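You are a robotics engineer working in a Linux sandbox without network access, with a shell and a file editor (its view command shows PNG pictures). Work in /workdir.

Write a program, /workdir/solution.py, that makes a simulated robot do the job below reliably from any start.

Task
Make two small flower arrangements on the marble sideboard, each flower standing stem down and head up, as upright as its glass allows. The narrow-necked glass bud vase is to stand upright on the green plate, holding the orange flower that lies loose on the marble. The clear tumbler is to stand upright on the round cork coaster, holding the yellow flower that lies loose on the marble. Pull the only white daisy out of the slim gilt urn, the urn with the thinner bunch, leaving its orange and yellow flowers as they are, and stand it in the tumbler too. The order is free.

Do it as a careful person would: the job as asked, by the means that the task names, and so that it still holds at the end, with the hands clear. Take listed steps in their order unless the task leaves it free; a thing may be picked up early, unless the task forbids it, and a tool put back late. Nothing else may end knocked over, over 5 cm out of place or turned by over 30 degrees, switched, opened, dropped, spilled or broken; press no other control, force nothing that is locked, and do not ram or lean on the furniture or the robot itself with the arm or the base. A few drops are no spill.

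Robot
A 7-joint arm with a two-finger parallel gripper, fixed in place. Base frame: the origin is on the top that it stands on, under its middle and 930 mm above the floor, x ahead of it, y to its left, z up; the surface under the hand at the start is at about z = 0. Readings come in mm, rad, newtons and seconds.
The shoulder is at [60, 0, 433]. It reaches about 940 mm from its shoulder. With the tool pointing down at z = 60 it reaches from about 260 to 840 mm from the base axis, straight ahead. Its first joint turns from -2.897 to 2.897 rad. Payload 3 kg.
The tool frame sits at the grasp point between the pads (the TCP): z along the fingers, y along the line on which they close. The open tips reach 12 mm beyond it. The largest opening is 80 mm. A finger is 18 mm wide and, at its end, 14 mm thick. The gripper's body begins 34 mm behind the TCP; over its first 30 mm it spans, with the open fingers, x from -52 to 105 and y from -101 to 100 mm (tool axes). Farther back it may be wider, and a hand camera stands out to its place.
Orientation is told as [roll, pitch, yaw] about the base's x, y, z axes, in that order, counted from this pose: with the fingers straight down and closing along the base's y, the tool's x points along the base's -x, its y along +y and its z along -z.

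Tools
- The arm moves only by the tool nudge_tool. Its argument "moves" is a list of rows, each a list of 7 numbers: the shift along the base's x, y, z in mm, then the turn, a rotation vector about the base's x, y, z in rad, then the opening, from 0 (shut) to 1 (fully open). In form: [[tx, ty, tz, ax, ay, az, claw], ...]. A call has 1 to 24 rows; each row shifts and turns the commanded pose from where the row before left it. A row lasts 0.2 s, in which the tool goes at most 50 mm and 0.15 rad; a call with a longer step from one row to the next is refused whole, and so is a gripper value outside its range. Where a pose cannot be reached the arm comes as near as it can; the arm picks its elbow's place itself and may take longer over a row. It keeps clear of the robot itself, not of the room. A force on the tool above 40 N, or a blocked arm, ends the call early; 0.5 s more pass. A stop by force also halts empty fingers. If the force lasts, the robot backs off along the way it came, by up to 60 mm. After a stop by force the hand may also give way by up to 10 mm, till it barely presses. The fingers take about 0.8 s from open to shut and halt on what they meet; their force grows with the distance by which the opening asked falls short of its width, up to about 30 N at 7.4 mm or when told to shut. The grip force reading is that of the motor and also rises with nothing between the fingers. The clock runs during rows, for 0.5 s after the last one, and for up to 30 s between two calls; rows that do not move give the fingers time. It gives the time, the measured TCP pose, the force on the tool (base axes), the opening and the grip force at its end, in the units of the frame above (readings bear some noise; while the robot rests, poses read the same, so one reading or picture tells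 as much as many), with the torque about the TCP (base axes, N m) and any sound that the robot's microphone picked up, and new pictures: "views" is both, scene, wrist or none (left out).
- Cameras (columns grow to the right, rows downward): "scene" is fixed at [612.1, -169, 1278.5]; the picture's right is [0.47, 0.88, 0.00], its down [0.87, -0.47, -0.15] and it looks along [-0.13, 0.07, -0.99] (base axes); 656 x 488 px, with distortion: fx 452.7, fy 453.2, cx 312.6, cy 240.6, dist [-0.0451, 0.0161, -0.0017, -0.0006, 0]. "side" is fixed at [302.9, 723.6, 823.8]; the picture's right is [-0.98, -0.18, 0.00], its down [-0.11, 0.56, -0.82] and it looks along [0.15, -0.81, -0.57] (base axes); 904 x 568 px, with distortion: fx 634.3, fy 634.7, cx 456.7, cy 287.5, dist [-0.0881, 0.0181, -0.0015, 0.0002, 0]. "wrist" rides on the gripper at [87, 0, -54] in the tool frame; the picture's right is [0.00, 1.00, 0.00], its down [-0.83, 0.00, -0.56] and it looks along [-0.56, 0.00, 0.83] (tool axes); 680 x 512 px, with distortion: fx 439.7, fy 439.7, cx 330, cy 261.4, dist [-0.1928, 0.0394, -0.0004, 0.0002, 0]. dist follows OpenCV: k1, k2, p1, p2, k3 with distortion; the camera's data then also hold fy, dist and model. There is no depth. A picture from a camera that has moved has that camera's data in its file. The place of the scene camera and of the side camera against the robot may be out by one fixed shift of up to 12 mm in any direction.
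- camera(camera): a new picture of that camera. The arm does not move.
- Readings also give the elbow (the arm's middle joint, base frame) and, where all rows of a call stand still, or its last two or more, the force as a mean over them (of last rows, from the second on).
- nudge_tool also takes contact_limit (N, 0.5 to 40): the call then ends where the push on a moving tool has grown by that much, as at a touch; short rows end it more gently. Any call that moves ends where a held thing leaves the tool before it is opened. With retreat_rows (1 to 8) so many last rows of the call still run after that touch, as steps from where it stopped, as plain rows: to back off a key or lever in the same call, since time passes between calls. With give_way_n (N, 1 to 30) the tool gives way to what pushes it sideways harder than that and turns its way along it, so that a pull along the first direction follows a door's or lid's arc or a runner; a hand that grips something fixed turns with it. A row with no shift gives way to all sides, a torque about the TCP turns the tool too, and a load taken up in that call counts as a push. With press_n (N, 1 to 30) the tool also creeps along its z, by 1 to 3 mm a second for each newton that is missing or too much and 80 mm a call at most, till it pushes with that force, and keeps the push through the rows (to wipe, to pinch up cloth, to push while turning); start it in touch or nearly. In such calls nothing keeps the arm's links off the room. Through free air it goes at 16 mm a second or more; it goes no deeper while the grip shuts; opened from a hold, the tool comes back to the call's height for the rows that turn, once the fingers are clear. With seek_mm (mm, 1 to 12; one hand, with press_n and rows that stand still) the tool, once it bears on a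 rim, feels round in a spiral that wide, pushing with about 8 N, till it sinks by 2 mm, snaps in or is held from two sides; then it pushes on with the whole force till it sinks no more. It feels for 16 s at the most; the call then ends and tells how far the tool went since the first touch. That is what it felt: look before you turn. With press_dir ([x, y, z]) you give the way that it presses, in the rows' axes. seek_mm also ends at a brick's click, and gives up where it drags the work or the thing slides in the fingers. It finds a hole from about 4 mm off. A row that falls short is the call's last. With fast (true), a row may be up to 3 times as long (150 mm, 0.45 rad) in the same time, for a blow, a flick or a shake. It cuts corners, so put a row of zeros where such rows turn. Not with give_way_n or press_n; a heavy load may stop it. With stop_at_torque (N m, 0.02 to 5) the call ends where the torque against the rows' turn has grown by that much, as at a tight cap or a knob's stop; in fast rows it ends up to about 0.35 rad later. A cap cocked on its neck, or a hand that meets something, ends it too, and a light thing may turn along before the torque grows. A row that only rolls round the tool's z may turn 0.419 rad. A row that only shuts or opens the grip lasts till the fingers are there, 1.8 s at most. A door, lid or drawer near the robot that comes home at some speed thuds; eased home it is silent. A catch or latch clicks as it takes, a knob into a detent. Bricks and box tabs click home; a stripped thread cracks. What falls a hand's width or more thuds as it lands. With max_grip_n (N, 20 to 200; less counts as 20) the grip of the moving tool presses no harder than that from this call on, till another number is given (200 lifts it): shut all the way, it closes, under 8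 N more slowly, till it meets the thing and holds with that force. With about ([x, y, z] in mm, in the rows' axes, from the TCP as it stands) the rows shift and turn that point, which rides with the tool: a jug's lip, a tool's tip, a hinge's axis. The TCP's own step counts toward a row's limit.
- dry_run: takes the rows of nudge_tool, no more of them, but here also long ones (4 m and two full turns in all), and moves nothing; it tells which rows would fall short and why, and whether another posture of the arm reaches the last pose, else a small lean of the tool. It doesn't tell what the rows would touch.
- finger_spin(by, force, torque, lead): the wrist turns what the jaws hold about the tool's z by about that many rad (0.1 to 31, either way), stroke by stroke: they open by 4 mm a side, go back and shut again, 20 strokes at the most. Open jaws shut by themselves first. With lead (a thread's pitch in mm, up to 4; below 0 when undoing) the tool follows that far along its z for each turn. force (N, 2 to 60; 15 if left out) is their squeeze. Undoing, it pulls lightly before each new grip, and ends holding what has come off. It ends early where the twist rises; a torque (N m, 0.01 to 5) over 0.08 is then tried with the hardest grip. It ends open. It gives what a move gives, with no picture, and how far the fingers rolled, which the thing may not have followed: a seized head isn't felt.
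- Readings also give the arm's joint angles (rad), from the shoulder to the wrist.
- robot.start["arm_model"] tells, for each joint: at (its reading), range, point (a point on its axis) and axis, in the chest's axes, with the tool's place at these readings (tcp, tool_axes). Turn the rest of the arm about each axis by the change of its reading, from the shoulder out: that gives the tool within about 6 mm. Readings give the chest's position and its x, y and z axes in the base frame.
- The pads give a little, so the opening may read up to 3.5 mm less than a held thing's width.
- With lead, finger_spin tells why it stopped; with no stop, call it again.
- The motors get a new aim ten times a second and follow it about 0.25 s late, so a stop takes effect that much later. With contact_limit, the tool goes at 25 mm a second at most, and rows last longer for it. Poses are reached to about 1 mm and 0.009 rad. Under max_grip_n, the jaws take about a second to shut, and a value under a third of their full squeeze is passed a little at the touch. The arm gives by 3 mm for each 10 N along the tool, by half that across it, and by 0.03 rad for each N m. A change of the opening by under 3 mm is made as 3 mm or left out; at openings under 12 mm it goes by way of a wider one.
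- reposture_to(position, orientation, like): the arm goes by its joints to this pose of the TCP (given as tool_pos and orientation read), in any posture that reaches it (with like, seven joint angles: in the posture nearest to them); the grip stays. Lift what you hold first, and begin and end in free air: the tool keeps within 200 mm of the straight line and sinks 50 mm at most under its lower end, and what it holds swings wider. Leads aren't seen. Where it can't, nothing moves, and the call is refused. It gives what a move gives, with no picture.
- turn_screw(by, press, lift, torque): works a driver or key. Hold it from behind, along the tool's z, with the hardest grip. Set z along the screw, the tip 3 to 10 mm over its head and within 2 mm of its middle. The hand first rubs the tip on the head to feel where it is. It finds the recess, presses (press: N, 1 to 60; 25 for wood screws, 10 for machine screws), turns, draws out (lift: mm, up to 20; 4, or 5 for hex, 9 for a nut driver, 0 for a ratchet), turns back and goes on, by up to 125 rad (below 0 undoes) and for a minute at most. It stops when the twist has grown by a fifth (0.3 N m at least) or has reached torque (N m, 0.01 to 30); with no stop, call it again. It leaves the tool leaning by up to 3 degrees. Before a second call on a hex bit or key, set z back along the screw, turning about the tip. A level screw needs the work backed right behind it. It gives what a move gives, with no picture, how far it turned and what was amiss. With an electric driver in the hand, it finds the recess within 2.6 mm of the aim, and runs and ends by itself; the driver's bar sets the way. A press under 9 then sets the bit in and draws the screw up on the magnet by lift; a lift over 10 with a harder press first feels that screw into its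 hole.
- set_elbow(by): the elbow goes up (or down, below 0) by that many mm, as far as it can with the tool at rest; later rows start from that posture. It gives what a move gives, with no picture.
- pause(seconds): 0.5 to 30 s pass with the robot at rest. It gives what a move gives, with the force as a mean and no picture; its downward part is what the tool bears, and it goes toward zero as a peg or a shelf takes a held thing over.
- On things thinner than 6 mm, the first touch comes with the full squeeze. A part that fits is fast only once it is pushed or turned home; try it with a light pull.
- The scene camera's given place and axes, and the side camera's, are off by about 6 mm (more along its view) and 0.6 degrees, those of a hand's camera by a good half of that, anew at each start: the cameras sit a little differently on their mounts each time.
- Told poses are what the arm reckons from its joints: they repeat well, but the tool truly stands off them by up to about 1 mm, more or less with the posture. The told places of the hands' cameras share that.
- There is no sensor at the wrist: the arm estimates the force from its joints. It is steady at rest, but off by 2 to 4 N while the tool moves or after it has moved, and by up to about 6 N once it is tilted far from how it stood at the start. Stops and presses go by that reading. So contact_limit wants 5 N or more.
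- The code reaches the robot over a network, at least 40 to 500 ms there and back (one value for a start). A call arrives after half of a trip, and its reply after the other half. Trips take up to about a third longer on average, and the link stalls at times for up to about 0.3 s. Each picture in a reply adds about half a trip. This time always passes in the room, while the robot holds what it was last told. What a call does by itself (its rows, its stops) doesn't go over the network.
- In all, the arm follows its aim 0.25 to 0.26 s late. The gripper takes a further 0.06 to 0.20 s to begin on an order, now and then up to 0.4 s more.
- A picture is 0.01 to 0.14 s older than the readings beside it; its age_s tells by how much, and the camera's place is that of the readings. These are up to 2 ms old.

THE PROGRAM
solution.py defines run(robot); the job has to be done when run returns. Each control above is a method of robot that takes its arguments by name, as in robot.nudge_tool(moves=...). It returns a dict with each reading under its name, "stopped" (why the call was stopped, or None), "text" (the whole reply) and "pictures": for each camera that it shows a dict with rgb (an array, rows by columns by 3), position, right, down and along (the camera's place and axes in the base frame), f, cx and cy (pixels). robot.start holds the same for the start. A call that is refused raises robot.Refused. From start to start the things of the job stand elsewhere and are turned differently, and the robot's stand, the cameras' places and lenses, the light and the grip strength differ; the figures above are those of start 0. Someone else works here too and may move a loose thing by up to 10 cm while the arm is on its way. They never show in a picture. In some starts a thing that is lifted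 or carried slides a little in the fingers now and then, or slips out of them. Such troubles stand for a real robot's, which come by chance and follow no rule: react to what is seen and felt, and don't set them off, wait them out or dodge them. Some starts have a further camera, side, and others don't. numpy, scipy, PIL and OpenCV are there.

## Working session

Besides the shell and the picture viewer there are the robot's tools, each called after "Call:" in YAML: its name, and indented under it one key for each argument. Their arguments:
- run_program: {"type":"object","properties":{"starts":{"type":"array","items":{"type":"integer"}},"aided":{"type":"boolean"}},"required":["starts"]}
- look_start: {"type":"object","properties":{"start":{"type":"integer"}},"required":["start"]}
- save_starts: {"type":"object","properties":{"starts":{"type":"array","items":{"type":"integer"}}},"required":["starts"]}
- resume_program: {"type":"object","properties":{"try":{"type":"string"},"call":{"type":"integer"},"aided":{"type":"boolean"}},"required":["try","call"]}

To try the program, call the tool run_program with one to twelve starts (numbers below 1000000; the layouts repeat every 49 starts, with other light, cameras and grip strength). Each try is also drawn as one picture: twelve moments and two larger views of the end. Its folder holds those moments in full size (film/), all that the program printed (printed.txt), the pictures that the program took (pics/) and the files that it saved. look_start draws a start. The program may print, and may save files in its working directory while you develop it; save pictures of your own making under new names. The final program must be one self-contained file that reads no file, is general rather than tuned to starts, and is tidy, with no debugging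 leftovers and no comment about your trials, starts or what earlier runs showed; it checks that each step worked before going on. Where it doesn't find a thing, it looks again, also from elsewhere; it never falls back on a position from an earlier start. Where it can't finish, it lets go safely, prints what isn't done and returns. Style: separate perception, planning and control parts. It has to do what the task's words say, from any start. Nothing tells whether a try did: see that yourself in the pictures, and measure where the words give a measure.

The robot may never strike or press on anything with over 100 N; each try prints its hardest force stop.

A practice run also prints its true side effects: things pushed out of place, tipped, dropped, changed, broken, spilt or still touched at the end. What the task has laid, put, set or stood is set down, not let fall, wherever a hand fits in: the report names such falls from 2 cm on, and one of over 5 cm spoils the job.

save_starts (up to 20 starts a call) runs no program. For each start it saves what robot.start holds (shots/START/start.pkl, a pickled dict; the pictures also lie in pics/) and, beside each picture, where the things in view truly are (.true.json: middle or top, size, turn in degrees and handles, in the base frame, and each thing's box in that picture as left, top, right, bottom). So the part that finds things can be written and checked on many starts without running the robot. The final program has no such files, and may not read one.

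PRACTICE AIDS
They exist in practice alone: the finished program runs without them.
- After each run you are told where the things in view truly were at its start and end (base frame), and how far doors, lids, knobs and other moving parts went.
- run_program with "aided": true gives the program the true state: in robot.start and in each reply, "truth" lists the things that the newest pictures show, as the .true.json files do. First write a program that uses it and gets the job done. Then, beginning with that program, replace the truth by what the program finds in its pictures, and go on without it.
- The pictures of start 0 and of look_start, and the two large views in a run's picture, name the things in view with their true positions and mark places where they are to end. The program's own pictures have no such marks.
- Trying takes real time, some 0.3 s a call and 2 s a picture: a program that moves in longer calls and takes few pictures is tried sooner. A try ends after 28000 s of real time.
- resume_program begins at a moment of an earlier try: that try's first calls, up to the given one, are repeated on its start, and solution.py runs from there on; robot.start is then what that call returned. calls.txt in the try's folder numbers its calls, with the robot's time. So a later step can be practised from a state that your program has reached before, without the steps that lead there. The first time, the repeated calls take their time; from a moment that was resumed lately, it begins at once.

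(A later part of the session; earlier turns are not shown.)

```bash
cd /workdir && cat src/50_job.py src/40_control.py
```

```text
# =============================================================================
# The job: going places and looking
# =============================================================================

# Tilts of the line of sight, each with its cost.
FROM_ABOVE = ((0.0, 0.0), (0.3, 0.2), (0.6, 1.0))
STEEPLY = ((0.3, 0.0), (0.55, 0.3), (0.8, 1.0))
ASLANT = ((0.8, 0.0), (0.6, 0.5), (1.0, 0.5))
SPARE_LOOKS = 2


def required(plan, what):
    if plan is None:
        raise Setback(f'no way was found to {what}')
    return plan


class Looker:
    """Takes the arm along free ways, and to where its camera sees what has to be measured."""

    def __init__(self, robot):
        self.arm, self.observer = Arm(robot), Observer()
        self.layout = self.observer.layout
        self.load = NO_LOAD     # balls that cover what is in the hand
        self.flower = None      # a flower in the hand, in the tool frame
        self.inspected = set()  # the glasses that were seen closely since the hand last took or left anything
        self.rough_marble = find_marble([self.view('scene')]) or Marble(heading(np.pi / 2), 0.0)

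    @property
    def marble(self):
        return self.layout.marble or self.rough_marble

    @property
    def hand(self):
        return Hand(max(self.arm.asked_opening, 5.0), self.load)

    @property
    def knows_room(self):
        return len(self.layout.urns) == 2

    @property
    def room(self):
        return room_of(self.layout) if self.knows_room else blind_room(self.marble)

    def begin(self, manoeuvre, what):
        """Takes the arm to the posture in which a manoeuvre begins."""
        goal = required(manoeuvre, what).joints
        over = self.layout.marble if self.layout.held else None
        self.arm.travel(required(find_way(self.arm.joints, goal, self.room, self.hand, over), what))
        return manoeuvre

    def view(self, camera='wrist'):
        view = View(self.arm.picture(camera), self.observer.mount if camera == 'wrist' else None)
        in_hand = self.flower.moved(self.arm.pose).outline() if self.flower else []
        return view.without(robot_outline(self.arm.joints, self.arm.opening) + in_hand)

    def look(self, target, distance, tilts, ignore=(), unlike=()):
        raised = SIGHT_PAST_BLOOM if self.layout.held else SIGHT_PAST_FINGERS
        for farther in (1.0, 1.3, 1.7):
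            options = look_options(self.layout, target, distance * farther, self.hand, tilts, ignore, unlike, raised)
            if plan := cheapest(options, self.arm.joints):
                break
        self.begin(plan, 'a place to look from')
        return self.view()

    def go_to_lookout(self, aside):
        pose = lookout_pose(bearing(self.marble.along) + aside)
        self.begin(cheapest([Manoeuvre([Leg(pose, self.room, self.hand)])], self.arm.joints), 'a lookout')

    def surveys(self):
        """Sets of pictures of the whole marble: from the lookouts, then from nearer and from other sides."""
        if not self.knows_room:
            pose = self.arm.pose
            self.arm.move([make_pose(pose[:3, :3], heading(bearing(pose[:3, 3])) * 330 + UP * 680)], 40.0)
        views = []
        for lookouts in ((-0.7, 0.0), (0.45, -0.35)):
            if not views or not self.knows_room:
                for aside in lookouts:
                    self.go_to_lookout(aside)
                    views += [self.view()] if views else [self.view(), self.view('scene')]
                yield views
        for tilts in (STEEPLY, ASLANT) if self.knows_room else ():
            marble = self.marble
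            for ahead in (250.0, 500.0, 750.0):
                target, views = marble.along * ahead + marble.outward * (marble.front - 0.45 * MARBLE_DEPTH), []
                for _ in range(2):
                    views.append(self.look(target + UP * 60, 480.0, tilts, unlike=views))
                yield views

    def search(self, _):
        """Looks for all that is missing."""
        observer, all_views = self.observer, []
        for views in self.surveys():
            observer.survey(views)
            all_views += views
            if not observer.missing:
                return
        observer.search_aslant(all_views)
        if observer.missing:
            raise Setback('not found: ' + ', '.join(thing.name for thing in observer.missing))

    def locate(self, thing, looks, rise=0.0, distance=250.0, tilts=STEEPLY):
        """Measures a round thing in so many close looks, with more from elsewhere if it doesn't show or has moved."""
        layout, views, good = self.layout, [], []
        while len(good) < looks:
            if len(views) >= looks + SPARE_LOOKS:
                self.observer.forget(thing, *layout.kinds_in(thing))
                raise Setback(f'the {thing.name} is not where it was')
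            place, contents = layout.places[thing], layout.kinds_in(thing)
            target = place + UP * (thing.height + rise)
            views.append(self.look(target, distance, tilts, [thing, SWAY, *contents], views))
            if self.observer.spot(thing, views[-1], SHIFTED):
                shift = at_height(layout.places[thing] - place, 0)
                good = (good if norm(shift) < CLOSE_BY else []) + views[-1:]
                for kind in contents:
                    layout.flowers[kind] = Flower(kind, shifted(layout.flowers[kind].frame, shift))
        return good

    def study(self, kind, holder, views, looks):
        """Measures a flower in at least so many pictures, with more from elsewhere; gives none if it doesn't show."""
        views = list(views)
        while len(views) < looks or not self.observer.measure_flower(kind, views, holder):
            if len(views) >= looks + SPARE_LOOKS:
                self.observer.forget(kind, *[SLIM_URN] * (holder is SLIM_URN))
                return []
            flower = self.layout.flowers[kind]
            if holder is SLIM_URN:
                views.append(self.look(flower.head, 230.0, ASLANT if views else STEEPLY, [kind, holder], views))
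            elif holder:
                views.append(self.look(flower.at(150), 330.0, ASLANT, [kind, holder, SWAY], views))
            else:
                views.append(self.look(flower.at(125), 330.0, FROM_ABOVE, [kind], views))
        return views

    def inspect(self, glass):
        """Measures a glass, its support and the flowers in it from two sides."""
        layout = self.layout
        kinds = [kind for kind in (DAISY, YELLOW, ORANGE) if kind in layout.kinds_in(glass)]
        views = self.locate(glass, 2, 150.0 - glass.height, 380.0, ASLANT) if kinds else self.locate(glass, 2)
        support = SUPPORT[glass]
        if layout.is_done(glass) and not any([self.observer.spot(support, view) for view in views]):
            self.locate(support, 1)
        try:
            lost = [kind.name for kind in kinds if not self.study(kind, glass, views, 2)]
        finally:
            self.observer.forget(*[SWAY] * (glass is TUMBLER))
        if lost:
            raise Setback(f'not seen in the {glass.name}: ' + ', '.join(lost))
        self.inspected.add(glass)


# =============================================================================
# The job: taking and leaving things
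# =============================================================================

TOUCH_RANGE = 7.0       # how much higher or lower than planned a thing may come to rest


class Handler(Looker):
    """Picks up and sets down glasses and flowers, and checks each stage."""

    def __init__(self, robot):
        super().__init__(robot)
        self.way_out = []       # poses that lead the hand out of where it is
        self.failed = []        # the first poses of the picks that have come to nothing since the last good one
        self.glass_frame = self.riders = None   # a held glass and the flowers in it, in the tool frame
        self.origin = self.tracker = None       # where a held glass stood; what follows a held flower

    @property
    def foot(self):
        """Where the foot of the held glass is."""
        return (self.arm.pose @ self.glass_frame)[:3, 3]

    def begin_pick(self, plan, thing):
        what = f'take the {thing.name}'
        self.failed.append(required(plan, what).poses[0])
        return self.begin(plan, what).poses

    def take(self, thing, load):
        self.arm.set_opening(0.0)
        self.inspected.clear()
        if not self.arm.grips:
            raise Setback(f'the fingers missed the {thing.name}')
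        self.layout.held, self.load, self.failed = thing, load, []
        self.observer.forget(*self.layout.kinds_in(thing), thing)

    def let_go(self, opening):
        self.arm.set_opening(opening)
        self.layout.held, self.load, self.flower = None, NO_LOAD, None

    def back_out(self):
        """After a setback: opens the hand if nothing is in it, and leaves the way it came."""
        if self.arm.asked_opening == 0 and not (self.layout.held and self.arm.grips):
            self.let_go(APPROACH_OPENING.get(self.layout.held, STEM_OPENING))
        self.arm.glide(self.way_out, 8.0, BUMP_FORCE)
        self.way_out = []

    def pick_glass(self, glass):
        arm, layout, support = self.arm, self.layout, SUPPORT[glass]
        arm.set_opening(APPROACH_OPENING[glass])
        self.locate(support, 1, tilts=FROM_ABOVE, distance=330.0)
        self.inspect(glass)
        if layout.is_done(glass):
            return
        planned = layout.places[glass]
        pick = plan_glass_pick(layout, glass, layout.places[support] + UP * support.floor, arm.joints, self.failed)
        self.way_out, grip = self.begin_pick(pick, glass)[:1], pick.note
        arm.set_opening(grip.opening)
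        for stretch in (grip.poses[1:2], grip.poses[2:]):
            if not self.observer.spot(glass, self.view(), SHIFTED) or level_gap(layout.places[glass], planned) > 12:
                raise Setback(f'the {glass.name} has moved')
            self.way_out.insert(0, arm.pose)
            arm.move([shifted(pose, layout.places[glass] - planned) for pose in stretch], 6.0, BUMP_FORCE + grip.push)
        self.origin, self.glass_frame = layout.places[glass], held_frame(grip, planned)
        self.riders = [layout.flowers[kind].in_frame(arm.pose) for kind in layout.kinds_in(glass)]
        self.take(glass, glass_load(layout, glass, shifted(grip.upright, self.origin - planned)))
        self.way_out = []
        arm.move([shifted(arm.pose, UP * 20)], 8.0)

    def carry_glass(self, glass, goal):
        arm = self.arm
        carries = glass_carries(self.layout, glass, self.glass_frame, self.load, arm.pose, goal)
        arm.move(required(cheapest(carries, arm.joints, stay=True), f'carry the {glass.name}').poses[1:-3], 20.0)
        if not arm.grips:
            raise Setback(f'the {glass.name} has slipped')

    def lower_glass(self, glass):
        """Sets the held glass down where it is, and leaves it."""
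        arm, layout, foot = self.arm, self.layout, self.foot
        place = at_height(foot, layout.surface(foot))
        if not arm.touch(shifted(arm.pose, place - foot - UP * 2 * TOUCH_RANGE)):
            raise Setback(f'the {glass.name} met nothing to stand on')
        self.let_go(APPROACH_OPENING[glass])
        layout.places[glass] = place
        layout.flowers.update({rider.kind: rider.moved(arm.pose) for rider in self.riders})
        far, near = glass_approach(glass, arm.pose)
        self.way_out = [far]
        arm.move([near, far], 10.0)
        self.way_out = []
        self.observer.spot(glass, self.view())

    def place_glass(self, glass):
        support = SUPPORT[glass]
        self.carry_glass(glass, self.layout.places[support] + UP * support.floor)
        view = self.view()
        if not self.observer.lies_still(support, view):
            if not self.observer.spot(support, view, SHIFTED):
                self.observer.forget(support)
            if not self.layout.knows(support) or level_gap(self.layout.places[support], self.foot) > 6:
                raise Setback(f'the {support.name} has moved')
        self.lower_glass(glass)

    def put_glass_back(self, glass):
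        self.carry_glass(glass, self.origin)
        self.lower_glass(glass)

    def pick_flower(self, kind):
        arm, layout = self.arm, self.layout
        arm.set_opening(STEM_OPENING)
        holder = layout.holder_of(layout.flowers[kind])
        views = self.study(kind, holder, [], 1 if holder is None and kind is not DAISY else 2)
        if not views:
            raise Setback(f'the {kind.name} is not where it was')
        if layout.is_done(kind):
            return
        planned = layout.flowers[kind]
        poses = self.begin_pick(plan_flower_pick(layout, planned, arm.joints, self.failed), kind)
        views.append(self.view())
        if not self.observer.shows_flower(planned, views[-1]) or not self.observer.measure_flower(kind, views, holder):
            raise Setback(f'the {kind.name} has moved')
        flower = layout.flowers[kind]
        poses = realigned(poses, planned, flower)
        self.way_out = poses[:1]
        arm.move(poses[:2], 5.0, BUMP_FORCE)
        if holder in SUPPORT:
            self.observer.disturb(holder)
        self.take(kind, flower_load(flower.in_frame(arm.pose)))
        view = self.view()
        self.flower = pinched(flower.in_frame(arm.pose))
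        self.tracker = HeadTracker(view, arm.pose, self.flower)
        self.way_out = poses[2:]
        arm.move(poses[2:3], 6.0)
        self.way_out = poses[3:]
        arm.move(poses[3:], 15.0)
        self.way_out = []

    def follow_flower(self):
        """Measures anew how the held flower sits between the fingers."""
        flower = self.tracker.follow(self.view())
        if flower is None or not self.arm.grips:
            raise Setback(f'the {self.layout.held.name} has slipped')
        self.flower, self.load = flower, flower_load(flower)

    def steer(self, stance, stage):
        """Takes the held flower to a stage of its insertion, and again if it slid on the way or came short."""
        for _ in range(4):
            goal = insertion(self.layout, self.flower, stance).poses[stage]
            stem = self.flower.at([0.0, self.flower.kind.hold])
            if np.abs(to_base(goal, stem) - to_base(self.arm.pose, stem)).max() < 1.8:
                break
            self.arm.move([goal], 4.0, BUMP_FORCE)
            self.follow_flower()

    def approach_glass(self, kind):
        """Brings the held flower above its glass, and tells how it is to stand there."""
        layout, glass = self.layout, GLASS_FOR[kind]
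        self.follow_flower()
        self.locate(glass, 1, distance=340.0 if layout.kinds_in(glass) else 290.0)
        self.follow_flower()
        stance = self.begin(plan_insertion(layout, self.flower, self.arm.joints), f'the {glass.name}').note
        self.follow_flower()
        self.steer(stance, 0)
        return stance

    def seat_flower(self, kind, stance):
        """Lowers the held flower into its glass, eases it against the wall, and stands its tip on the floor."""
        arm = self.arm
        self.observer.disturb(GLASS_FOR[kind])
        for stage in (1, 2):
            self.way_out.insert(0, arm.pose)
            self.steer(stance, stage)
        down = insertion(self.layout, self.flower, stance).poses[-1]
        if kind is DAISY:   # so slanting a stem would turn in the fingers before the floor is felt
            arm.move([down], 1.0, BUMP_FORCE)
        else:
            arm.move([shifted(down, UP * HOVER)], 1.0, BUMP_FORCE)
            if not arm.touch(shifted(down, -UP * 2 * TOUCH_RANGE), 1.0):
                raise Setback(f'the {kind.name} met no floor')
        self.follow_flower()

    def insert_flower(self, kind):
        self.seat_flower(kind, self.approach_glass(kind))
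        self.leave_flower(kind)

    def leave_flower(self, kind):
        """Lets go of a flower in its glass, and takes the hand away."""
        arm, layout = self.arm, self.layout
        layout.flowers[kind] = self.flower.moved(arm.pose)
        self.let_go(FULL_OPENING)
        self.way_out = []
        retreat = cheapest(retreats(layout, kind, arm.pose), arm.joints, stay=True)
        if GLASS_FOR[kind] is TUMBLER:
            layout.places[SWAY] = layout.places[TUMBLER]
        arm.move(retreat.poses[1:] if retreat else [shifted(arm.pose, -arm.pose[:3, 2] * 60)], 12.0)

    def lay_flower_down(self, kind):
        arm = self.arm
        poses = self.begin(cheapest(lay_downs(self.layout, self.flower), arm.joints), f'lay the {kind.name} down').poses
        self.way_out = poses[2:]
        arm.touch(shifted(poses[1], -UP * 3))
        self.layout.flowers[kind] = self.flower.moved(arm.pose)
        self.let_go(STEM_OPENING)
        self.back_out()

    def lower_flower(self, _):
        """The last resort: lets go of a flower once it has met whatever is below it."""
        above = self.arm.pose
        self.arm.touch(make_pose(above[:3, :3], at_height(above[:3, 3], RESTING_HEAD)))
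        self.let_go(STEM_OPENING)
        self.arm.glide([above], 10.0, BUMP_FORCE)


# =============================================================================
# The job: choosing the next step
# =============================================================================

MOST_STEPS = 80
MOST_TAKES = {TUMBLER: 5, VASE: 5, DAISY: 6, YELLOW: 8, ORANGE: 6}


class Job(Handler):
    """Does whatever the layout still lacks, step by step, till all is seen to be in place."""

    def __init__(self, robot):
        super().__init__(robot)
        self.takes = Counter()      # how often each thing was in the hand
        self.tries = Counter()      # of each step, since the hand last took or left anything

    def wanted_steps(self):
        """The steps that would help, the most pressing first: a method, its thing, and how often to try it."""
        layout, held, missing = self.layout, self.layout.held, frozenset(self.observer.missing)
        if held in SUPPORT:
            steps = [(self.place_glass, held, 3)] * layout.knows(SUPPORT[held])
            return steps + [(self.put_glass_back, held, 1), (self.lower_glass, held, 2)]
        if held:
            step = (self.insert_flower, held, 3) if layout.knows(GLASS_FOR[held]) else (self.search, missing, 1)
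            return [step, (self.lay_flower_down, held, 2), (self.lower_flower, held, 1)]
        steps = [(self.inspect, TUMBLER, 2)] * (layout.knows(SWAY) and layout.knows(TUMBLER))
        steps += [(self.search, missing, 2)] * bool(missing)
        if not self.knows_room:
            return steps
        to_take = [thing for thing, most in MOST_TAKES.items()
                   if layout.knows(thing) and not layout.is_done(thing) and self.takes[thing] < most]
        steps += [(self.pick_glass, glass, 5) for glass in SUPPORT if glass in to_take and layout.knows(SUPPORT[glass])]
        steps += [(self.pick_flower, kind, 5) if glass in self.inspected else (self.inspect, glass, 2)
                  for kind, glass in GLASS_FOR.items() if kind in to_take and layout.is_done(glass)]
        unseen = [glass for glass in SUPPORT if layout.knows(glass) and glass not in self.inspected]
        return steps + [(self.inspect, glass, 2) for glass in unseen]

    def next_step(self):
        for method, thing, most in self.wanted_steps():
            if self.tries[method, thing] < most:
                return method, thing
        return None

    def attempt(self, method, thing):
        """Runs a step and counts it, unless it is a look that succeeds."""
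        held = self.layout.held
        self.tries[method, thing] += 1
        try:
            method(thing)
            if method in (self.inspect, self.search):
                del self.tries[method, thing]
        except (Setback, self.arm.robot.Refused) as setback:
            print(f'Setback: {setback}.')
            self.back_out()
        if self.layout.held is not held:
            self.takes[self.layout.held] += 1
            self.tries.clear()

    def run(self):
        for count in range(2 * MOST_STEPS):
            step = self.next_step()
            if step is None or (count >= MOST_STEPS and not self.layout.held):
                break
            self.attempt(*step)
        self.let_go(FULL_OPENING)
        self.attempt(self.go_to_lookout, 0.0)
        undone = [f'the {thing.name} does not stand upright {"on" if thing in SUPPORT else "in"} the {goal.name}'
                  for thing, goal in {**SUPPORT, **GLASS_FOR}.items() if not self.layout.is_done(thing)]
        print('Not done: ' + '; '.join(undone) + '.' if undone else 'Both arrangements are made.')


def run(robot):
    Job(robot).run()
# =============================================================================
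# Control: the robot's calls
# =============================================================================

TOUCH_FORCE, BUMP_FORCE = 6.0, 9.0
EMPTY_OPENING = 0.5


class Setback(Exception):
    """A step did not go as planned."""


class Arm:
    """Moves the tool and keeps the newest readings."""

    def __init__(self, robot):
        self.robot = robot
        self.reading = robot.start
        self.asked_opening = FULL_OPENING

    @property
    def pose(self):
        axes = Rotation.from_euler('xyz', self.reading['orientation']).as_matrix() @ TOOL_DOWN
        return make_pose(axes, self.reading['tool_pos'])

    @property
    def joints(self):
        return np.array(self.reading['joint angles'], float)

    @property
    def opening(self):
        return float(self.reading['opening'])

    @property
    def grips(self):
        return self.asked_opening == 0 and self.opening > EMPTY_OPENING

    def send(self, steps, views='none', **limits):
        """Runs steps (shift and turn) as rows, and tells why they stopped early, if they did."""
        rows = [[float(v) for v in step] + [self.asked_opening / FULL_OPENING] for step in steps]
        for first in range(0, len(rows), 24):
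            self.reading = self.robot.nudge_tool(moves=rows[first:first + 24], views=views, **limits)
            if self.reading['stopped']:
                return self.reading['stopped']
        return None

    def glide(self, poses, step=25.0, contact=None):
        """Moves straight from pose to pose; with contact, a push of so many newtons ends the move."""
        steps, before = [], self.pose
        for goal in poses:
            for pose in poses_between(before, goal, step, min(step / 250, 0.14)):
                steps.append([*(pose[:3, 3] - before[:3, 3]), *rotvec(pose[:3, :3] @ before[:3, :3].T)])
                before = pose
        return self.send(steps, **({} if contact is None else {'contact_limit': contact}))

    def move(self, poses, step=25.0, contact=None):
        """Like glide, where nothing should end the move early."""
        stop = self.glide(poses, step, contact)
        if stop:
            raise Setback(f'a move ended early ({stop})')

    def touch(self, pose, step=2.5):
        """Moves towards a pose, and tells whether something was met on the way."""
        return bool(self.glide([pose], step, TOUCH_FORCE))

    def set_opening(self, opening):
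        if opening != self.asked_opening:
            self.asked_opening = opening
            self.send(np.zeros((3, 6)))

    def hop(self, joints):
        pose = tool_pose(joints)
        angles = Rotation.from_matrix(pose[:3, :3] @ TOOL_DOWN).as_euler('xyz')
        try:
            self.reading = self.robot.reposture_to(position=pose[:3, 3].tolist(), orientation=angles.tolist(),
                                                   like=joints.tolist())
        except self.robot.Refused:
            return self.glide([tool_pose(q) for q in np.linspace(self.joints, joints, 7)[1:]], 40.0)
        return self.reading['stopped']

    def travel(self, way):
        """Follows a way by the joints; if something stops the arm, it goes back to where it last was free."""
        for joints in short_hops(way):
            before = self.joints
            if stop := self.hop(joints):
                self.hop(before)
                raise Setback(f'a move ended early ({stop})')

    def picture(self, camera):
        self.send(np.zeros((1, 6)), views=camera)
        return self.reading['pictures'][camera]
```

```bash
cd /workdir && cut -c1-220 runs/054_start132/dev.txt | sed -n 1,260p; ls runs/054_start132 runs/054_start132/pics | head -120
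```

```text
   [0 __init__<__init__] t 1 open 80.0
search  t 1 cpu 1 mount [0. 0. 0. 0. 0. 0.]
   [1 surveys<search] t 13 open 80.0
   [2 surveys<search] t 14 open 80.0
   [3 surveys<search] t 17 open 80.0
      spot green plate False [596.   41.7   0. ] err [-6.   5.7]
      spot cork coaster True [ 577.1 -172.7    0. ] err [-3.9  7.3]
      spot bud vase True [ 397.4 -230.2   -0. ] err [0.4 4.8]
      spot tumbler False [ 832.9 -115.6    0. ] err [-8.1 -0.6]
      spot tumbler True [ 840.  -105.7    0. ] err [-1.   9.3]
      match white daisy slim urn 3 0.33 0.69 tilt 0.9 tip [-5.8  7.7  0. ] true tilt 1 off [ 19.4 -18.7 -20.5]
      match yellow flower tumbler 3 0.27 0.00 tilt 34.1 tip [ 20.3 -16.2   0. ] 
      match orange flower bud vase 3 0.27 0.00 tilt 11.7 tip [ 22.8 -10.3   0. ] 
      match orange flower None 3 0.76 0.69 tilt 84.8 tip [ 379.4 -124.7    2.5] true tilt 85 off [-1.9  5.3 -0.2]
      match yellow flower None 3 0.75 0.64 tilt 84.8 tip [ 258.9 -126.4    2.5] true tilt 85 off [-2.1  3.7 -0.2]
pick_glass tumbler t 17 cpu 5 mount [ 1.2 -0.4  1.3  0.   0.2  0. ]
   [4 look<locate] t 28 open 36.3
      spot cork coaster True [ 582.3 -175.5    0. ] err [1.3 4.5]
   [5 look<locate] t 30 open 36.3
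      spot tumbler True [ 841.3 -112.6    0. ] err [0.3 2.4]
      begin a place to look from cost 2.7 posture off 0.09
   [6 look<locate] t 42 open 36.3
      spot tumbler True [ 840.2 -114.5    0. ] err [-0.8  0.5]
      begin take the tumbler cost 2.7 posture off 0.02
   [7 pick_glass] t 47 open 36.3
      spot tumbler True [ 840.2 -114.2    0. ] err [-0.8  0.8]
   [8 pick_glass] t 50 open 36.3
      spot tumbler True [ 840.1 -114.2    0. ] err [-0.9  0.8]
place_glass tumbler t 55 cpu 7 mount [ 0.5  1.7  3.4 -0.2  0.2  0.4]
   [9 place_glass] t 60 open 6.0
      true in hand [-31.2 -34.7  23.9] tilt 1
      lies_still True
      touch True short 15.7 stopped in row 16: the force on the tool changed by as much as was asked; the commanded pose now lies on the row's line, as far along as the tool got [-0.3, -3.1, -1.0]
   [10 lower_glass<place_glass] t 68 open 36.1
      spot tumbler True [ 579.4 -177.9    6. ] err [-0.6  1.1]
pick_glass bud vase t 68 cpu 7 mount [ 0.5  1.7  3.4 -0.2  0.2  0.4]
   [11 look<locate] t 74 open 63.9
      spot green plate True [600.8  36.1   0. ] err [-1.2  0.1]
   [12 look<locate] t 77 open 63.9
      spot bud vase True [ 395.9 -234.2   -0. ] err [-1.1  0.8]
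   [13 look<locate] t 83 open 63.9
      spot bud vase True [ 396.3 -234.    -0. ] err [-0.7  1. ]
   [14 pick_glass] t 90 open 63.9
      spot bud vase True [ 396.4 -234.1   -0. ] err [-0.6  0.9]
   [15 pick_glass] t 93 open 63.9
      spot bud vase True [ 396.5 -234.1   -0. ] err [-0.5  0.9]
place_glass bud vase t 97 cpu 9 mount [ 0.6  1.7  4.1 -0.2  0.2  0.4]
   [16 place_glass] t 103 open 20.0
      true in hand [-32.1   0.1  47.4] tilt 0
      lies_still True
      touch True short 14.4 stopped in row 16: the force on the tool changed by as much as was asked; the commanded pose now lies on the row's line, as far along as the tool got [-0.1, 0.0, 0.6]
   [17 lower_glass<place_glass] t 111 open 63.7
      spot bud vase True [600.4  35.6   6. ] err [-0.6  0.6]
inspect tumbler t 111 cpu 9 mount [ 0.6  1.7  4.1 -0.2  0.2  0.4]
   [18 look<locate] t 114 open 63.7
      spot tumbler True [ 579.1 -178.2    6. ] err [-0.9  0.8]
   [19 look<locate] t 120 open 63.7
      spot tumbler True [ 579.2 -178.3    6. ] err [-0.8  0.7]
      spot cork coaster True [ 579.8 -179.1    0. ] err [-1.2  0.9]
      spot cork coaster True [ 579.9 -179.3    0. ] err [-1.1  0.7]
pick_flower white daisy t 120 cpu 9 mount [ 0.5  1.9  4.4 -0.2  0.2  0.4]
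   [20 look<study] t 128 open 31.7
   [21 look<study] t 133 open 31.7
      match white daisy slim urn 2 0.70 0.89 tilt 0.9 tip [-5.9  7.3  0. ] true tilt 1 off [ 19.2 -19.1 -20.5]
   [22 pick_flower] t 140 open 31.7
      shows_flower True
      match white daisy slim urn 3 0.53 0.81 tilt 0.9 tip [-4.2  7.5  0. ] true tilt 1 off [ 20.9 -19.  -20.5]
   [23 pick_flower] t 146 open 2.8
insert_flower white daisy t 152 cpu 11 mount [ 0.5  1.9  4.4 -0.2  0.2  0.4]
   [24 follow_flower<approach_glass] t 153 open 2.5
      track [0. 0. 0. 0. 0.] 0.24 tilt 1.1 true tilt 1 off [ 21.4 -19.7 -20.4]
   [25 look<locate] t 159 open 2.5
      spot tumbler True [ 579.2 -178.5    6. ] err [-0.8  0.5]
   [26 follow_flower<approach_glass] t 159 open 2.5
      track [0. 0. 0. 0. 0.] 0.21 tilt 54.2 true tilt 54 off [17.9 28.2 11. ]
      begin the tumbler cost 4.7 posture off 0.01
   [27 follow_flower<approach_glass] t 171 open 2.5
      track [0. 0. 0. 0. 0.] 0.19 tilt 39.0 true tilt 39 off [17.9 30.2  1.2]
   [28 follow_flower<steer] t 177 open 2.5
      track [0. 0. 0. 0. 0.] 0.18 tilt 39.0 true tilt 39 off [17.8 30.6  1.6]
   [29 follow_flower<steer] t 179 open 2.5
      track [0. 0. 0. 0. 0.] 0.18 tilt 39.0 true tilt 39 off [17.5 30.7  1.9]
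   [30 follow_flower<seat_flower] t 181 open 2.5
      track [0. 0. 0. 0. 0.] 0.18 tilt 39.0 true tilt 39 off [17.8 30.7  1.2]
inspect tumbler t 187 cpu 21 mount [ 0.6  1.9  4.6 -0.2  0.2  0.4]
   [31 look<locate] t 189 open 79.8
      spot tumbler True [ 578.5 -177.8    6. ] err [-1.5  1.2]
   [32 look<locate] t 194 open 79.8
      spot tumbler True [ 578.4 -178.7    6. ] err [-1.6  0.3]
      spot cork coaster True [ 579.4 -179.2    0. ] err [-1.6  0.8]
      spot cork coaster True [ 579.3 -179.6    0. ] err [-1.7  0.4]
      match white daisy tumbler 2 0.67 0.78 tilt 39.0 tip [17.8 25.3  0. ] true tilt 39 off [17.  29.9  3. ]
pick_flower yellow flower t 194 cpu 22 mount [ 0.6  1.9  4.5 -0.2  0.2  0.4]
      begin a place to look from cost 0.6 posture off 0.19
   [33 look<study] t 202 open 31.5
      match yellow flower None 1 0.93 0.69 tilt 84.8 tip [ 259.6 -129.4    2.5] true tilt 85 off [-0.8  0.6 -0.2]
      begin take the yellow flower cost 3.6 posture off 0.10
   [34 pick_flower] t 210 open 31.5
      shows_flower True
      match yellow flower None 2 0.89 0.78 tilt 84.8 tip [ 259.6 -129.3    2.5] true tilt 85 off [-0.4  0.7 -0.2]
   [35 pick_flower] t 217 open 1.4
insert_flower yellow flower t 220 cpu 23 mount [ 0.6  1.9  4.5 -0.2  0.2  0.4]
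   [36 follow_flower<approach_glass] t 220 open 1.4
      track [ 0.  -0.1 -0.   0.  -1.4] 0.63 tilt 84.6 true tilt 84 off [-0.2  0.4  0.4]
   [37 look<locate] t 229 open 1.4
      spot tumbler True [ 578.6 -178.7    6. ] err [-1.4  0.3]
   [38 follow_flower<approach_glass] t 230 open 1.4
      track [-0.3 -0.2 -1.4 -0.   1.8] 0.35 tilt 89.6 true tilt 90 off [-0.5  0.4 -1.5]
      begin the tumbler cost 3.9 posture off 0.01
   [39 follow_flower<approach_glass] t 240 open 1.4
      track [-0.3 -0.1 -1.3 -0.   1.9] 0.35 tilt 3.1 true tilt 4 off [ 0.6 -1.1 -0.1]
   [40 follow_flower<steer] t 246 open 1.4
      track [-0.2 -0.1 -1.3 -0.   1.9] 0.35 tilt 3.2 true tilt 4 off [ 0.1 -0.4 -0.4]
   [41 follow_flower<steer] t 249 open 1.4
      track [-0.3 -0.  -1.2  0.   0.4] 0.35 tilt 3.1 true tilt 4 off [ 0.3 -0.7  0.5]
      touch True short 12.6 stopped in row 9: the force on the tool changed by as much as was asked; the commanded pose now lies on the row's line, as far along as the tool got [-2.5, -3.5, 0.3]
   [42 follow_flower<seat_flower] t 254 open 1.4
      track [-0.3 -0.  -1.3  0.   0.5] 0.35 tilt 3.1 true tilt 4 off [ 0.2 -0.9 -0.1]
inspect tumbler t 264 cpu 28 mount [ 0.5  1.9  4.5 -0.2  0.2  0.4]
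   [43 look<locate] t 270 open 80.0
      spot tumbler True [ 579.3 -178.9    6. ] err [-1.7  1.1]
   [44 look<locate] t 278 open 80.0
      spot tumbler True [ 579.1 -178.9    6. ] err [-1.9  1.1]
      spot cork coaster True [ 579.7 -179.     0. ] err [-1.3  1. ]
      spot cork coaster True [ 579.8 -179.2    0. ] err [-1.2  0.8]
      match white daisy tumbler 2 0.64 0.54 tilt 39.4 tip [17.5 26.5  0. ] true tilt 39 off [17.4 31.8  2.5]
      match yellow flower tumbler 2 0.46 0.00 tilt 22.6 tip [ 29.  -13.5   0. ] 
   [45 look<study] t 283 open 80.0
      match yellow flower tumbler 3 0.30 0.00 tilt 22.6 tip [ 29.1 -13.4   0. ] 
   [46 look<study] t 288 open 80.0
      match yellow flower tumbler 4 0.22 0.01 tilt 22.4 tip [ 29.1 -13.3   0. ] 
Setback: not seen in the tumbler: yellow flower.
search  t 288 cpu 31 mount [ 0.5  1.9  4.5 -0.2  0.2  0.4]
   [47 surveys<search] t 297 open 80.0
   [48 surveys<search] t 298 open 80.0
   [49 surveys<search] t 301 open 80.0
      match yellow flower tumbler 3 0.12 0.00 tilt 15.6 tip [ 5.1 31.6  0. ] 
      match yellow flower None 3 0.32 0.00 tilt 86.4 tip [563.    2.8   8.5] 
   [50 look<surveys] t 305 open 80.0
   [51 look<surveys] t 312 open 80.0
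      match yellow flower tumbler 2 0.19 0.00 tilt 16.6 tip [18.7 26.   0. ] 
      match yellow flower None 2 0.41 0.00 tilt 86.7 tip [533.7  34.1   9.5] 
   [52 look<surveys] t 315 open 80.0
   [53 look<surveys] t 319 open 80.0
      match yellow flower tumbler 2 0.44 0.00 tilt 30.8 tip [ 22.4 -22.9   0. ] 
      match yellow flower None 2 0.44 0.78 tilt 82.6 tip [ 722.5 -101.     2.5] true tilt 130 off [ 42.7  23.3 -74.8]
inspect tumbler t 319 cpu 35 mount [ 0.5  1.9  4.5 -0.2  0.2  0.4]
   [54 look<locate] t 323 open 80.0
      spot tumbler True [ 579.  -179.1    6. ] err [-2.   0.9]
   [55 look<locate] t 330 open 80.0
      spot tumbler True [ 578.8 -179.     6. ] err [-2.2  1. ]
      spot cork coaster True [ 579.7 -179.4    0. ] err [-1.3  0.6]
      spot cork coaster True [ 579.4 -179.4    0. ] err [-1.6  0.6]
      match white daisy tumbler 2 0.72 0.55 tilt 39.2 tip [16.1 25.6  0.1] true tilt 39 off [17.5 30.1  2.9]
pick_flower yellow flower t 330 cpu 36 mount [ 0.6  1.9  4.5 -0.2  0.2  0.4]
   [56 look<study] t 335 open 32.0
      match yellow flower None 1 0.03 0.81 tilt 82.5 tip [725.1 -99.7   2.5] true tilt 130 off [ 44.   22.4 -74.6]
      match yellow flower None 1 0.92 0.00 tilt 86.5 tip [552.6  -8.    8.9] 
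      begin a place to look from cost 3.1 posture off 0.01
   [57 look<study] t 340 open 32.0
      match yellow flower None 2 0.48 0.83 tilt 82.8 tip [726.2 -99.3   2.5] true tilt 130 off [ 45.4  23.4 -75.1]
Setback: no way was found to take the yellow flower.
pick_flower yellow flower t 340 cpu 37 mount [ 0.6  1.9  4.5 -0.2  0.2  0.4]
   [58 look<study] t 344 open 32.0
      match yellow flower None 1 0.03 0.81 tilt 82.5 tip [ 724.9 -100.4    2.5] true tilt 130 off [ 43.9  21.9 -74.6]
      match yellow flower None 1 0.81 0.00 tilt 85.0 tip [546.1  13.6   8.5] 
      begin a place to look from cost 2.9 posture off 0.11
   [59 look<study] t 348 open 32.0
      match yellow flower None 2 0.49 0.82 tilt 82.8 tip [ 726.  -100.2    2.5] true tilt 130 off [ 45.6  23.3 -75.2]
Setback: no way was found to take the yellow flower.
pick_flower yellow flower t 348 cpu 38 mount [ 0.6  1.9  4.5 -0.2  0.2  0.4]
   [60 look<study] t 353 open 32.0
      match yellow flower None 1 0.03 0.80 tilt 82.6 tip [ 724.4 -101.6    2.5] true tilt 130 off [ 43.8  21.4 -74.7]
      match yellow flower None 1 0.89 0.75 tilt 84.8 tip [ 603.7 -192.9    8.5] true tilt 130 off [ -8.7 -17.7 -73.2]
Setback: no way was found to take the yellow flower.
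pick_flower yellow flower t 353 cpu 39 mount [ 0.6  1.9  4.5 -0.2  0.2  0.4]
   [61 look<study] t 356 open 32.0
      match yellow flower None 1 0.98 0.80 tilt 83.3 tip [ 642.1 -176.8    2.5] true tilt 130 off [  8.4 -10.1 -76.1]
Setback: no way was found to take the yellow flower.
pick_flower yellow flower t 356 cpu 39 mount [ 0.6  1.9  4.5 -0.2  0.2  0.4]
   [62 look<study] t 360 open 32.0
      match yellow flower None 1 0.96 0.77 tilt 83.3 tip [ 632.3 -182.1    2.5] true tilt 130 off [  4.3 -12.7 -76.1]
Setback: no way was found to take the yellow flower.
inspect bud vase t 360 cpu 39 mount [ 0.6  1.9  4.5 -0.2  0.2  0.4]
   [63 look<locate] t 364 open 32.0
      spot bud vase True [600.3  35.3   6. ] err [-0.7  0.3]
   [64 look<locate] t 369 open 32.0
      spot bud vase True [600.2  35.3   6. ] err [-0.8  0.3]
      spot green plate True [600.7  35.7   0. ] err [-1.3 -0.3]
      spot green plate True [600.7  35.5   0. ] err [-1.3 -0.5]
pick_flower orange flower t 369 cpu 40 mount [ 0.5  1.8  4.5 -0.2  0.2  0.4]
   [65 look<study] t 376 open 32.0
      match orange flower None 1 0.96 0.70 tilt 84.8 tip [ 379.2 -129.8    2.5] true tilt 85 off [-1.3  0.3 -0.2]
   [66 pick_flower] t 388 open 32.0
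      shows_flower True
      match orange flower None 2 0.88 0.82 tilt 84.8 tip [ 379.3 -129.6    2.5] true tilt 85 off [-1.   0.4 -0.2]
   [67 pick_flower] t 395 open 1.4
insert_flower orange flower t 398 cpu 45 mount [ 0.5  1.8  4.5 -0.2  0.2  0.4]
   [68 follow_flower<approach_glass] t 399 open 1.4
      track [0. 0. 0. 0. 0.] 0.68 tilt 84.9 true tilt 85 off [-0.8  0.2  0.4]
   [69 look<locate] t 406 open 1.4
      spot bud vase True [600.1  35.    6. ] err [-0.9  0. ]
   [70 follow_flower<approach_glass] t 406 open 1.4
      track [ 0.1 -0.1 -2.2  0.  -3.2] 0.36 tilt 92.6 true tilt 93 off [-1.1 -0.2 -0.4]
   [71 follow_flower<approach_glass] t 411 open 1.4
      track [ 0.  -0.  -2.3  0.  -2.8] 0.38 tilt 0.2 true tilt 0 off [-1.  -0.4  0.1]
   [72 follow_flower<steer] t 420 open 1.4
      track [ 0.1  0.  -2.2  0.1 -3.1] 0.38 tilt 0.3 true tilt 0 off [-0.9 -0.2  0.3]
   [73 follow_flower<steer] t 423 open 1.4
      track [ 0.1  0.  -2.2  0.  -2.1] 0.38 tilt 0.2 true tilt 0 off [-1.1  0.2  0.5]
      touch True short 13.9 stopped in row 7: the force on the tool changed by as much as was asked; the commanded pose now lies on the row's line, as far along as the tool got [-2.7, -3.9, 1.3]
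   [74 follow_flower<seat_flower] t 427 open 1.4
      track [ 0.1  0.  -2.3  0.1 -2.6] 0.38 tilt 0.3 true tilt 0 off [-0.9 -0.4  0.3]
inspect tumbler t 433 cpu 48 mount [ 0.5  1.8  4.6 -0.2  0.2  0.4]
   [75 look<locate] t 436 open 80.0
      spot tumbler True [ 578.6 -179.4    6. ] err [-2.4  0.6]
   [76 look<locate] t 447 open 80.0
      spot tumbler True [ 578.6 -179.2    6. ] err [-2.4  0.8]
      spot cork coaster True [ 578.9 -179.6    0. ] err [-2.1  0.4]
      spot cork coaster True [ 579.1 -179.5    0. ] err [-1.9  0.5]
      match white daisy tumbler 2 0.55 0.70 tilt 39.2 tip [17.  26.9  0. ] true tilt 39 off [17.5 31.6  2.7]
pick_flower yellow flower t 447 cpu 52 mount [ 0.5  1.8  4.5 -0.2  0.2  0.4]
   [77 look<study] t 455 open 32.0
      match yellow flower None 1 0.97 0.78 tilt 83.3 tip [ 633.6 -180.6    2.5] true tilt 130 off [  5.  -11.4 -76.1]
Setback: no way was found to take the yellow flower.
pick_flower yellow flower t 455 cpu 53 mount [ 0.5  1.8  4.5 -0.2  0.2  0.4]
   [78 look<study] t 458 open 32.0
      match yellow flower None 1 0.97 0.79 tilt 83.3 tip [ 631.7 -181.1    2.5] true tilt 130 off [  4.  -11.5 -76.1]
Setback: no way was found to take the yellow flower.
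pick_flower yellow flower t 458 cpu 53 mount [ 0.5  1.8  4.5 -0.2  0.2  0.4]
   [79 look<study] t 460 open 32.0
      match yellow flower None 1 0.97 0.78 tilt 83.3 tip [ 632.1 -181.8    2.5] true tilt 130 off [  4.4 -12.2 -76.1]
Setback: no way was found to take the yellow flower.
pick_flower yellow flower t 460 cpu 53 mount [ 0.5  1.8  4.5 -0.2  0.2  0.4]
   [80 look<study] t 462 open 32.0
      match yellow flower None 1 0.96 0.78 tilt 83.3 tip [ 632.2 -181.4    2.5] true tilt 130 off [  4.2 -12.  -76.1]
Setback: no way was found to take the yellow flower.
pick_flower yellow flower t 462 cpu 54 mount [ 0.5  1.8  4.5 -0.2  0.2  0.4]
   [81 look<study] t 464 open 32.0
      match yellow flower None 1 0.95 0.78 tilt 83.3 tip [ 632.2 -181.5    2.5] true tilt 130 off [  4.3 -12.1 -76.1]
Setback: no way was found to take the yellow flower.
inspect bud vase t 464 cpu 54 mount [ 0.5  1.8  4.5 -0.2  0.2  0.4]
   [82 look<locate] t 470 open 32.0
      spot bud vase True [600.2  35.6   6. ] err [-0.8  0.6]
   [83 look<locate] t 477 open 32.0
      spot bud vase True [600.3  35.4   6. ] err [-0.7  0.4]
      spot green plate True [600.7  36.    0. ] err [-1.3 -0. ]
      spot green plate True [600.8  36.1   0. ] err [-1.2  0.1]
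      match orange flower bud vase 2 0.70 0.95 tilt 2.5 tip [0.6 0.3 0. ] true tilt 2 off [ 0.8 -2.1 -0.6]
go_to_lookout  t 480 cpu 55 mount [ 0.5  1.8  4.5 -0.2  0.2  0.4]
Not done: the yellow flower does not stand upright in the tumbler.
END t 486.2
runs/054_start132:
calls.txt
dev.txt
film
film.png
log.pkl
pics
printed.txt
solution.py

runs/054_start132/pics:
000_scene.json
000_scene.png
000_side.json
000_side.png
000_wrist.json
000_wrist.png
001_scene.json
001_scene.png
010_wrist.json
010_wrist.png
011_scene.json
011_scene.png
013_wrist.json
013_wrist.png
019_wrist.json
019_wrist.png
022_wrist.json
022_wrist.png
031_wrist.json
031_wrist.png
036_wrist.json
036_wrist.png
038_wrist.json
038_wrist.png
045_wrist.json
045_wrist.png
050_wrist.json
050_wrist.png
055_wrist.json
055_wrist.png
057_wrist.json
057_wrist.png
063_wrist.json
063_wrist.png
068_wrist.json
068_wrist.png
070_wrist.json
070_wrist.png
077_wrist.json
077_wrist.png
082_wrist.json
082_wrist.png
084_wrist.json
084_wrist.png
088_wrist.json
088_wrist.png
094_wrist.json
094_wrist.png
098_wrist.json
098_wrist.png
104_wrist.json
104_wrist.png
107_wrist.json
107_wrist.png
111_wrist.json
111_wrist.png
116_wrist.json
116_wrist.png
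117_wrist.json
117_wrist.png
120_wrist.json
120_wrist.png
122_wrist.json
122_wrist.png
124_wrist.json
124_wrist.png
127_wrist.json
127_wrist.png
131_wrist.json
131_wrist.png
135_wrist.json
135_wrist.png
140_wrist.json
140_wrist.png
145_wrist.json
145_wrist.png
149_wrist.json
149_wrist.png
152_wrist.json
152_wrist.png
159_wrist.json
159_wrist.png
160_wrist.json
160_wrist.png
167_wrist.json
167_wrist.png
169_wrist.json
169_wrist.png
171_wrist.json
171_wrist.png
175_wrist.json
175_wrist.png
183_wrist.json
183_wrist.png
186_wrist.json
186_wrist.png
190_wrist.json
190_wrist.png
192_wrist.json
192_wrist.png
196_wrist.json
196_wrist.png
197_scene.json
197_scene.png
199_wrist.json
199_wrist.png
201_wrist.json
201_wrist.png
204_wrist.json
```

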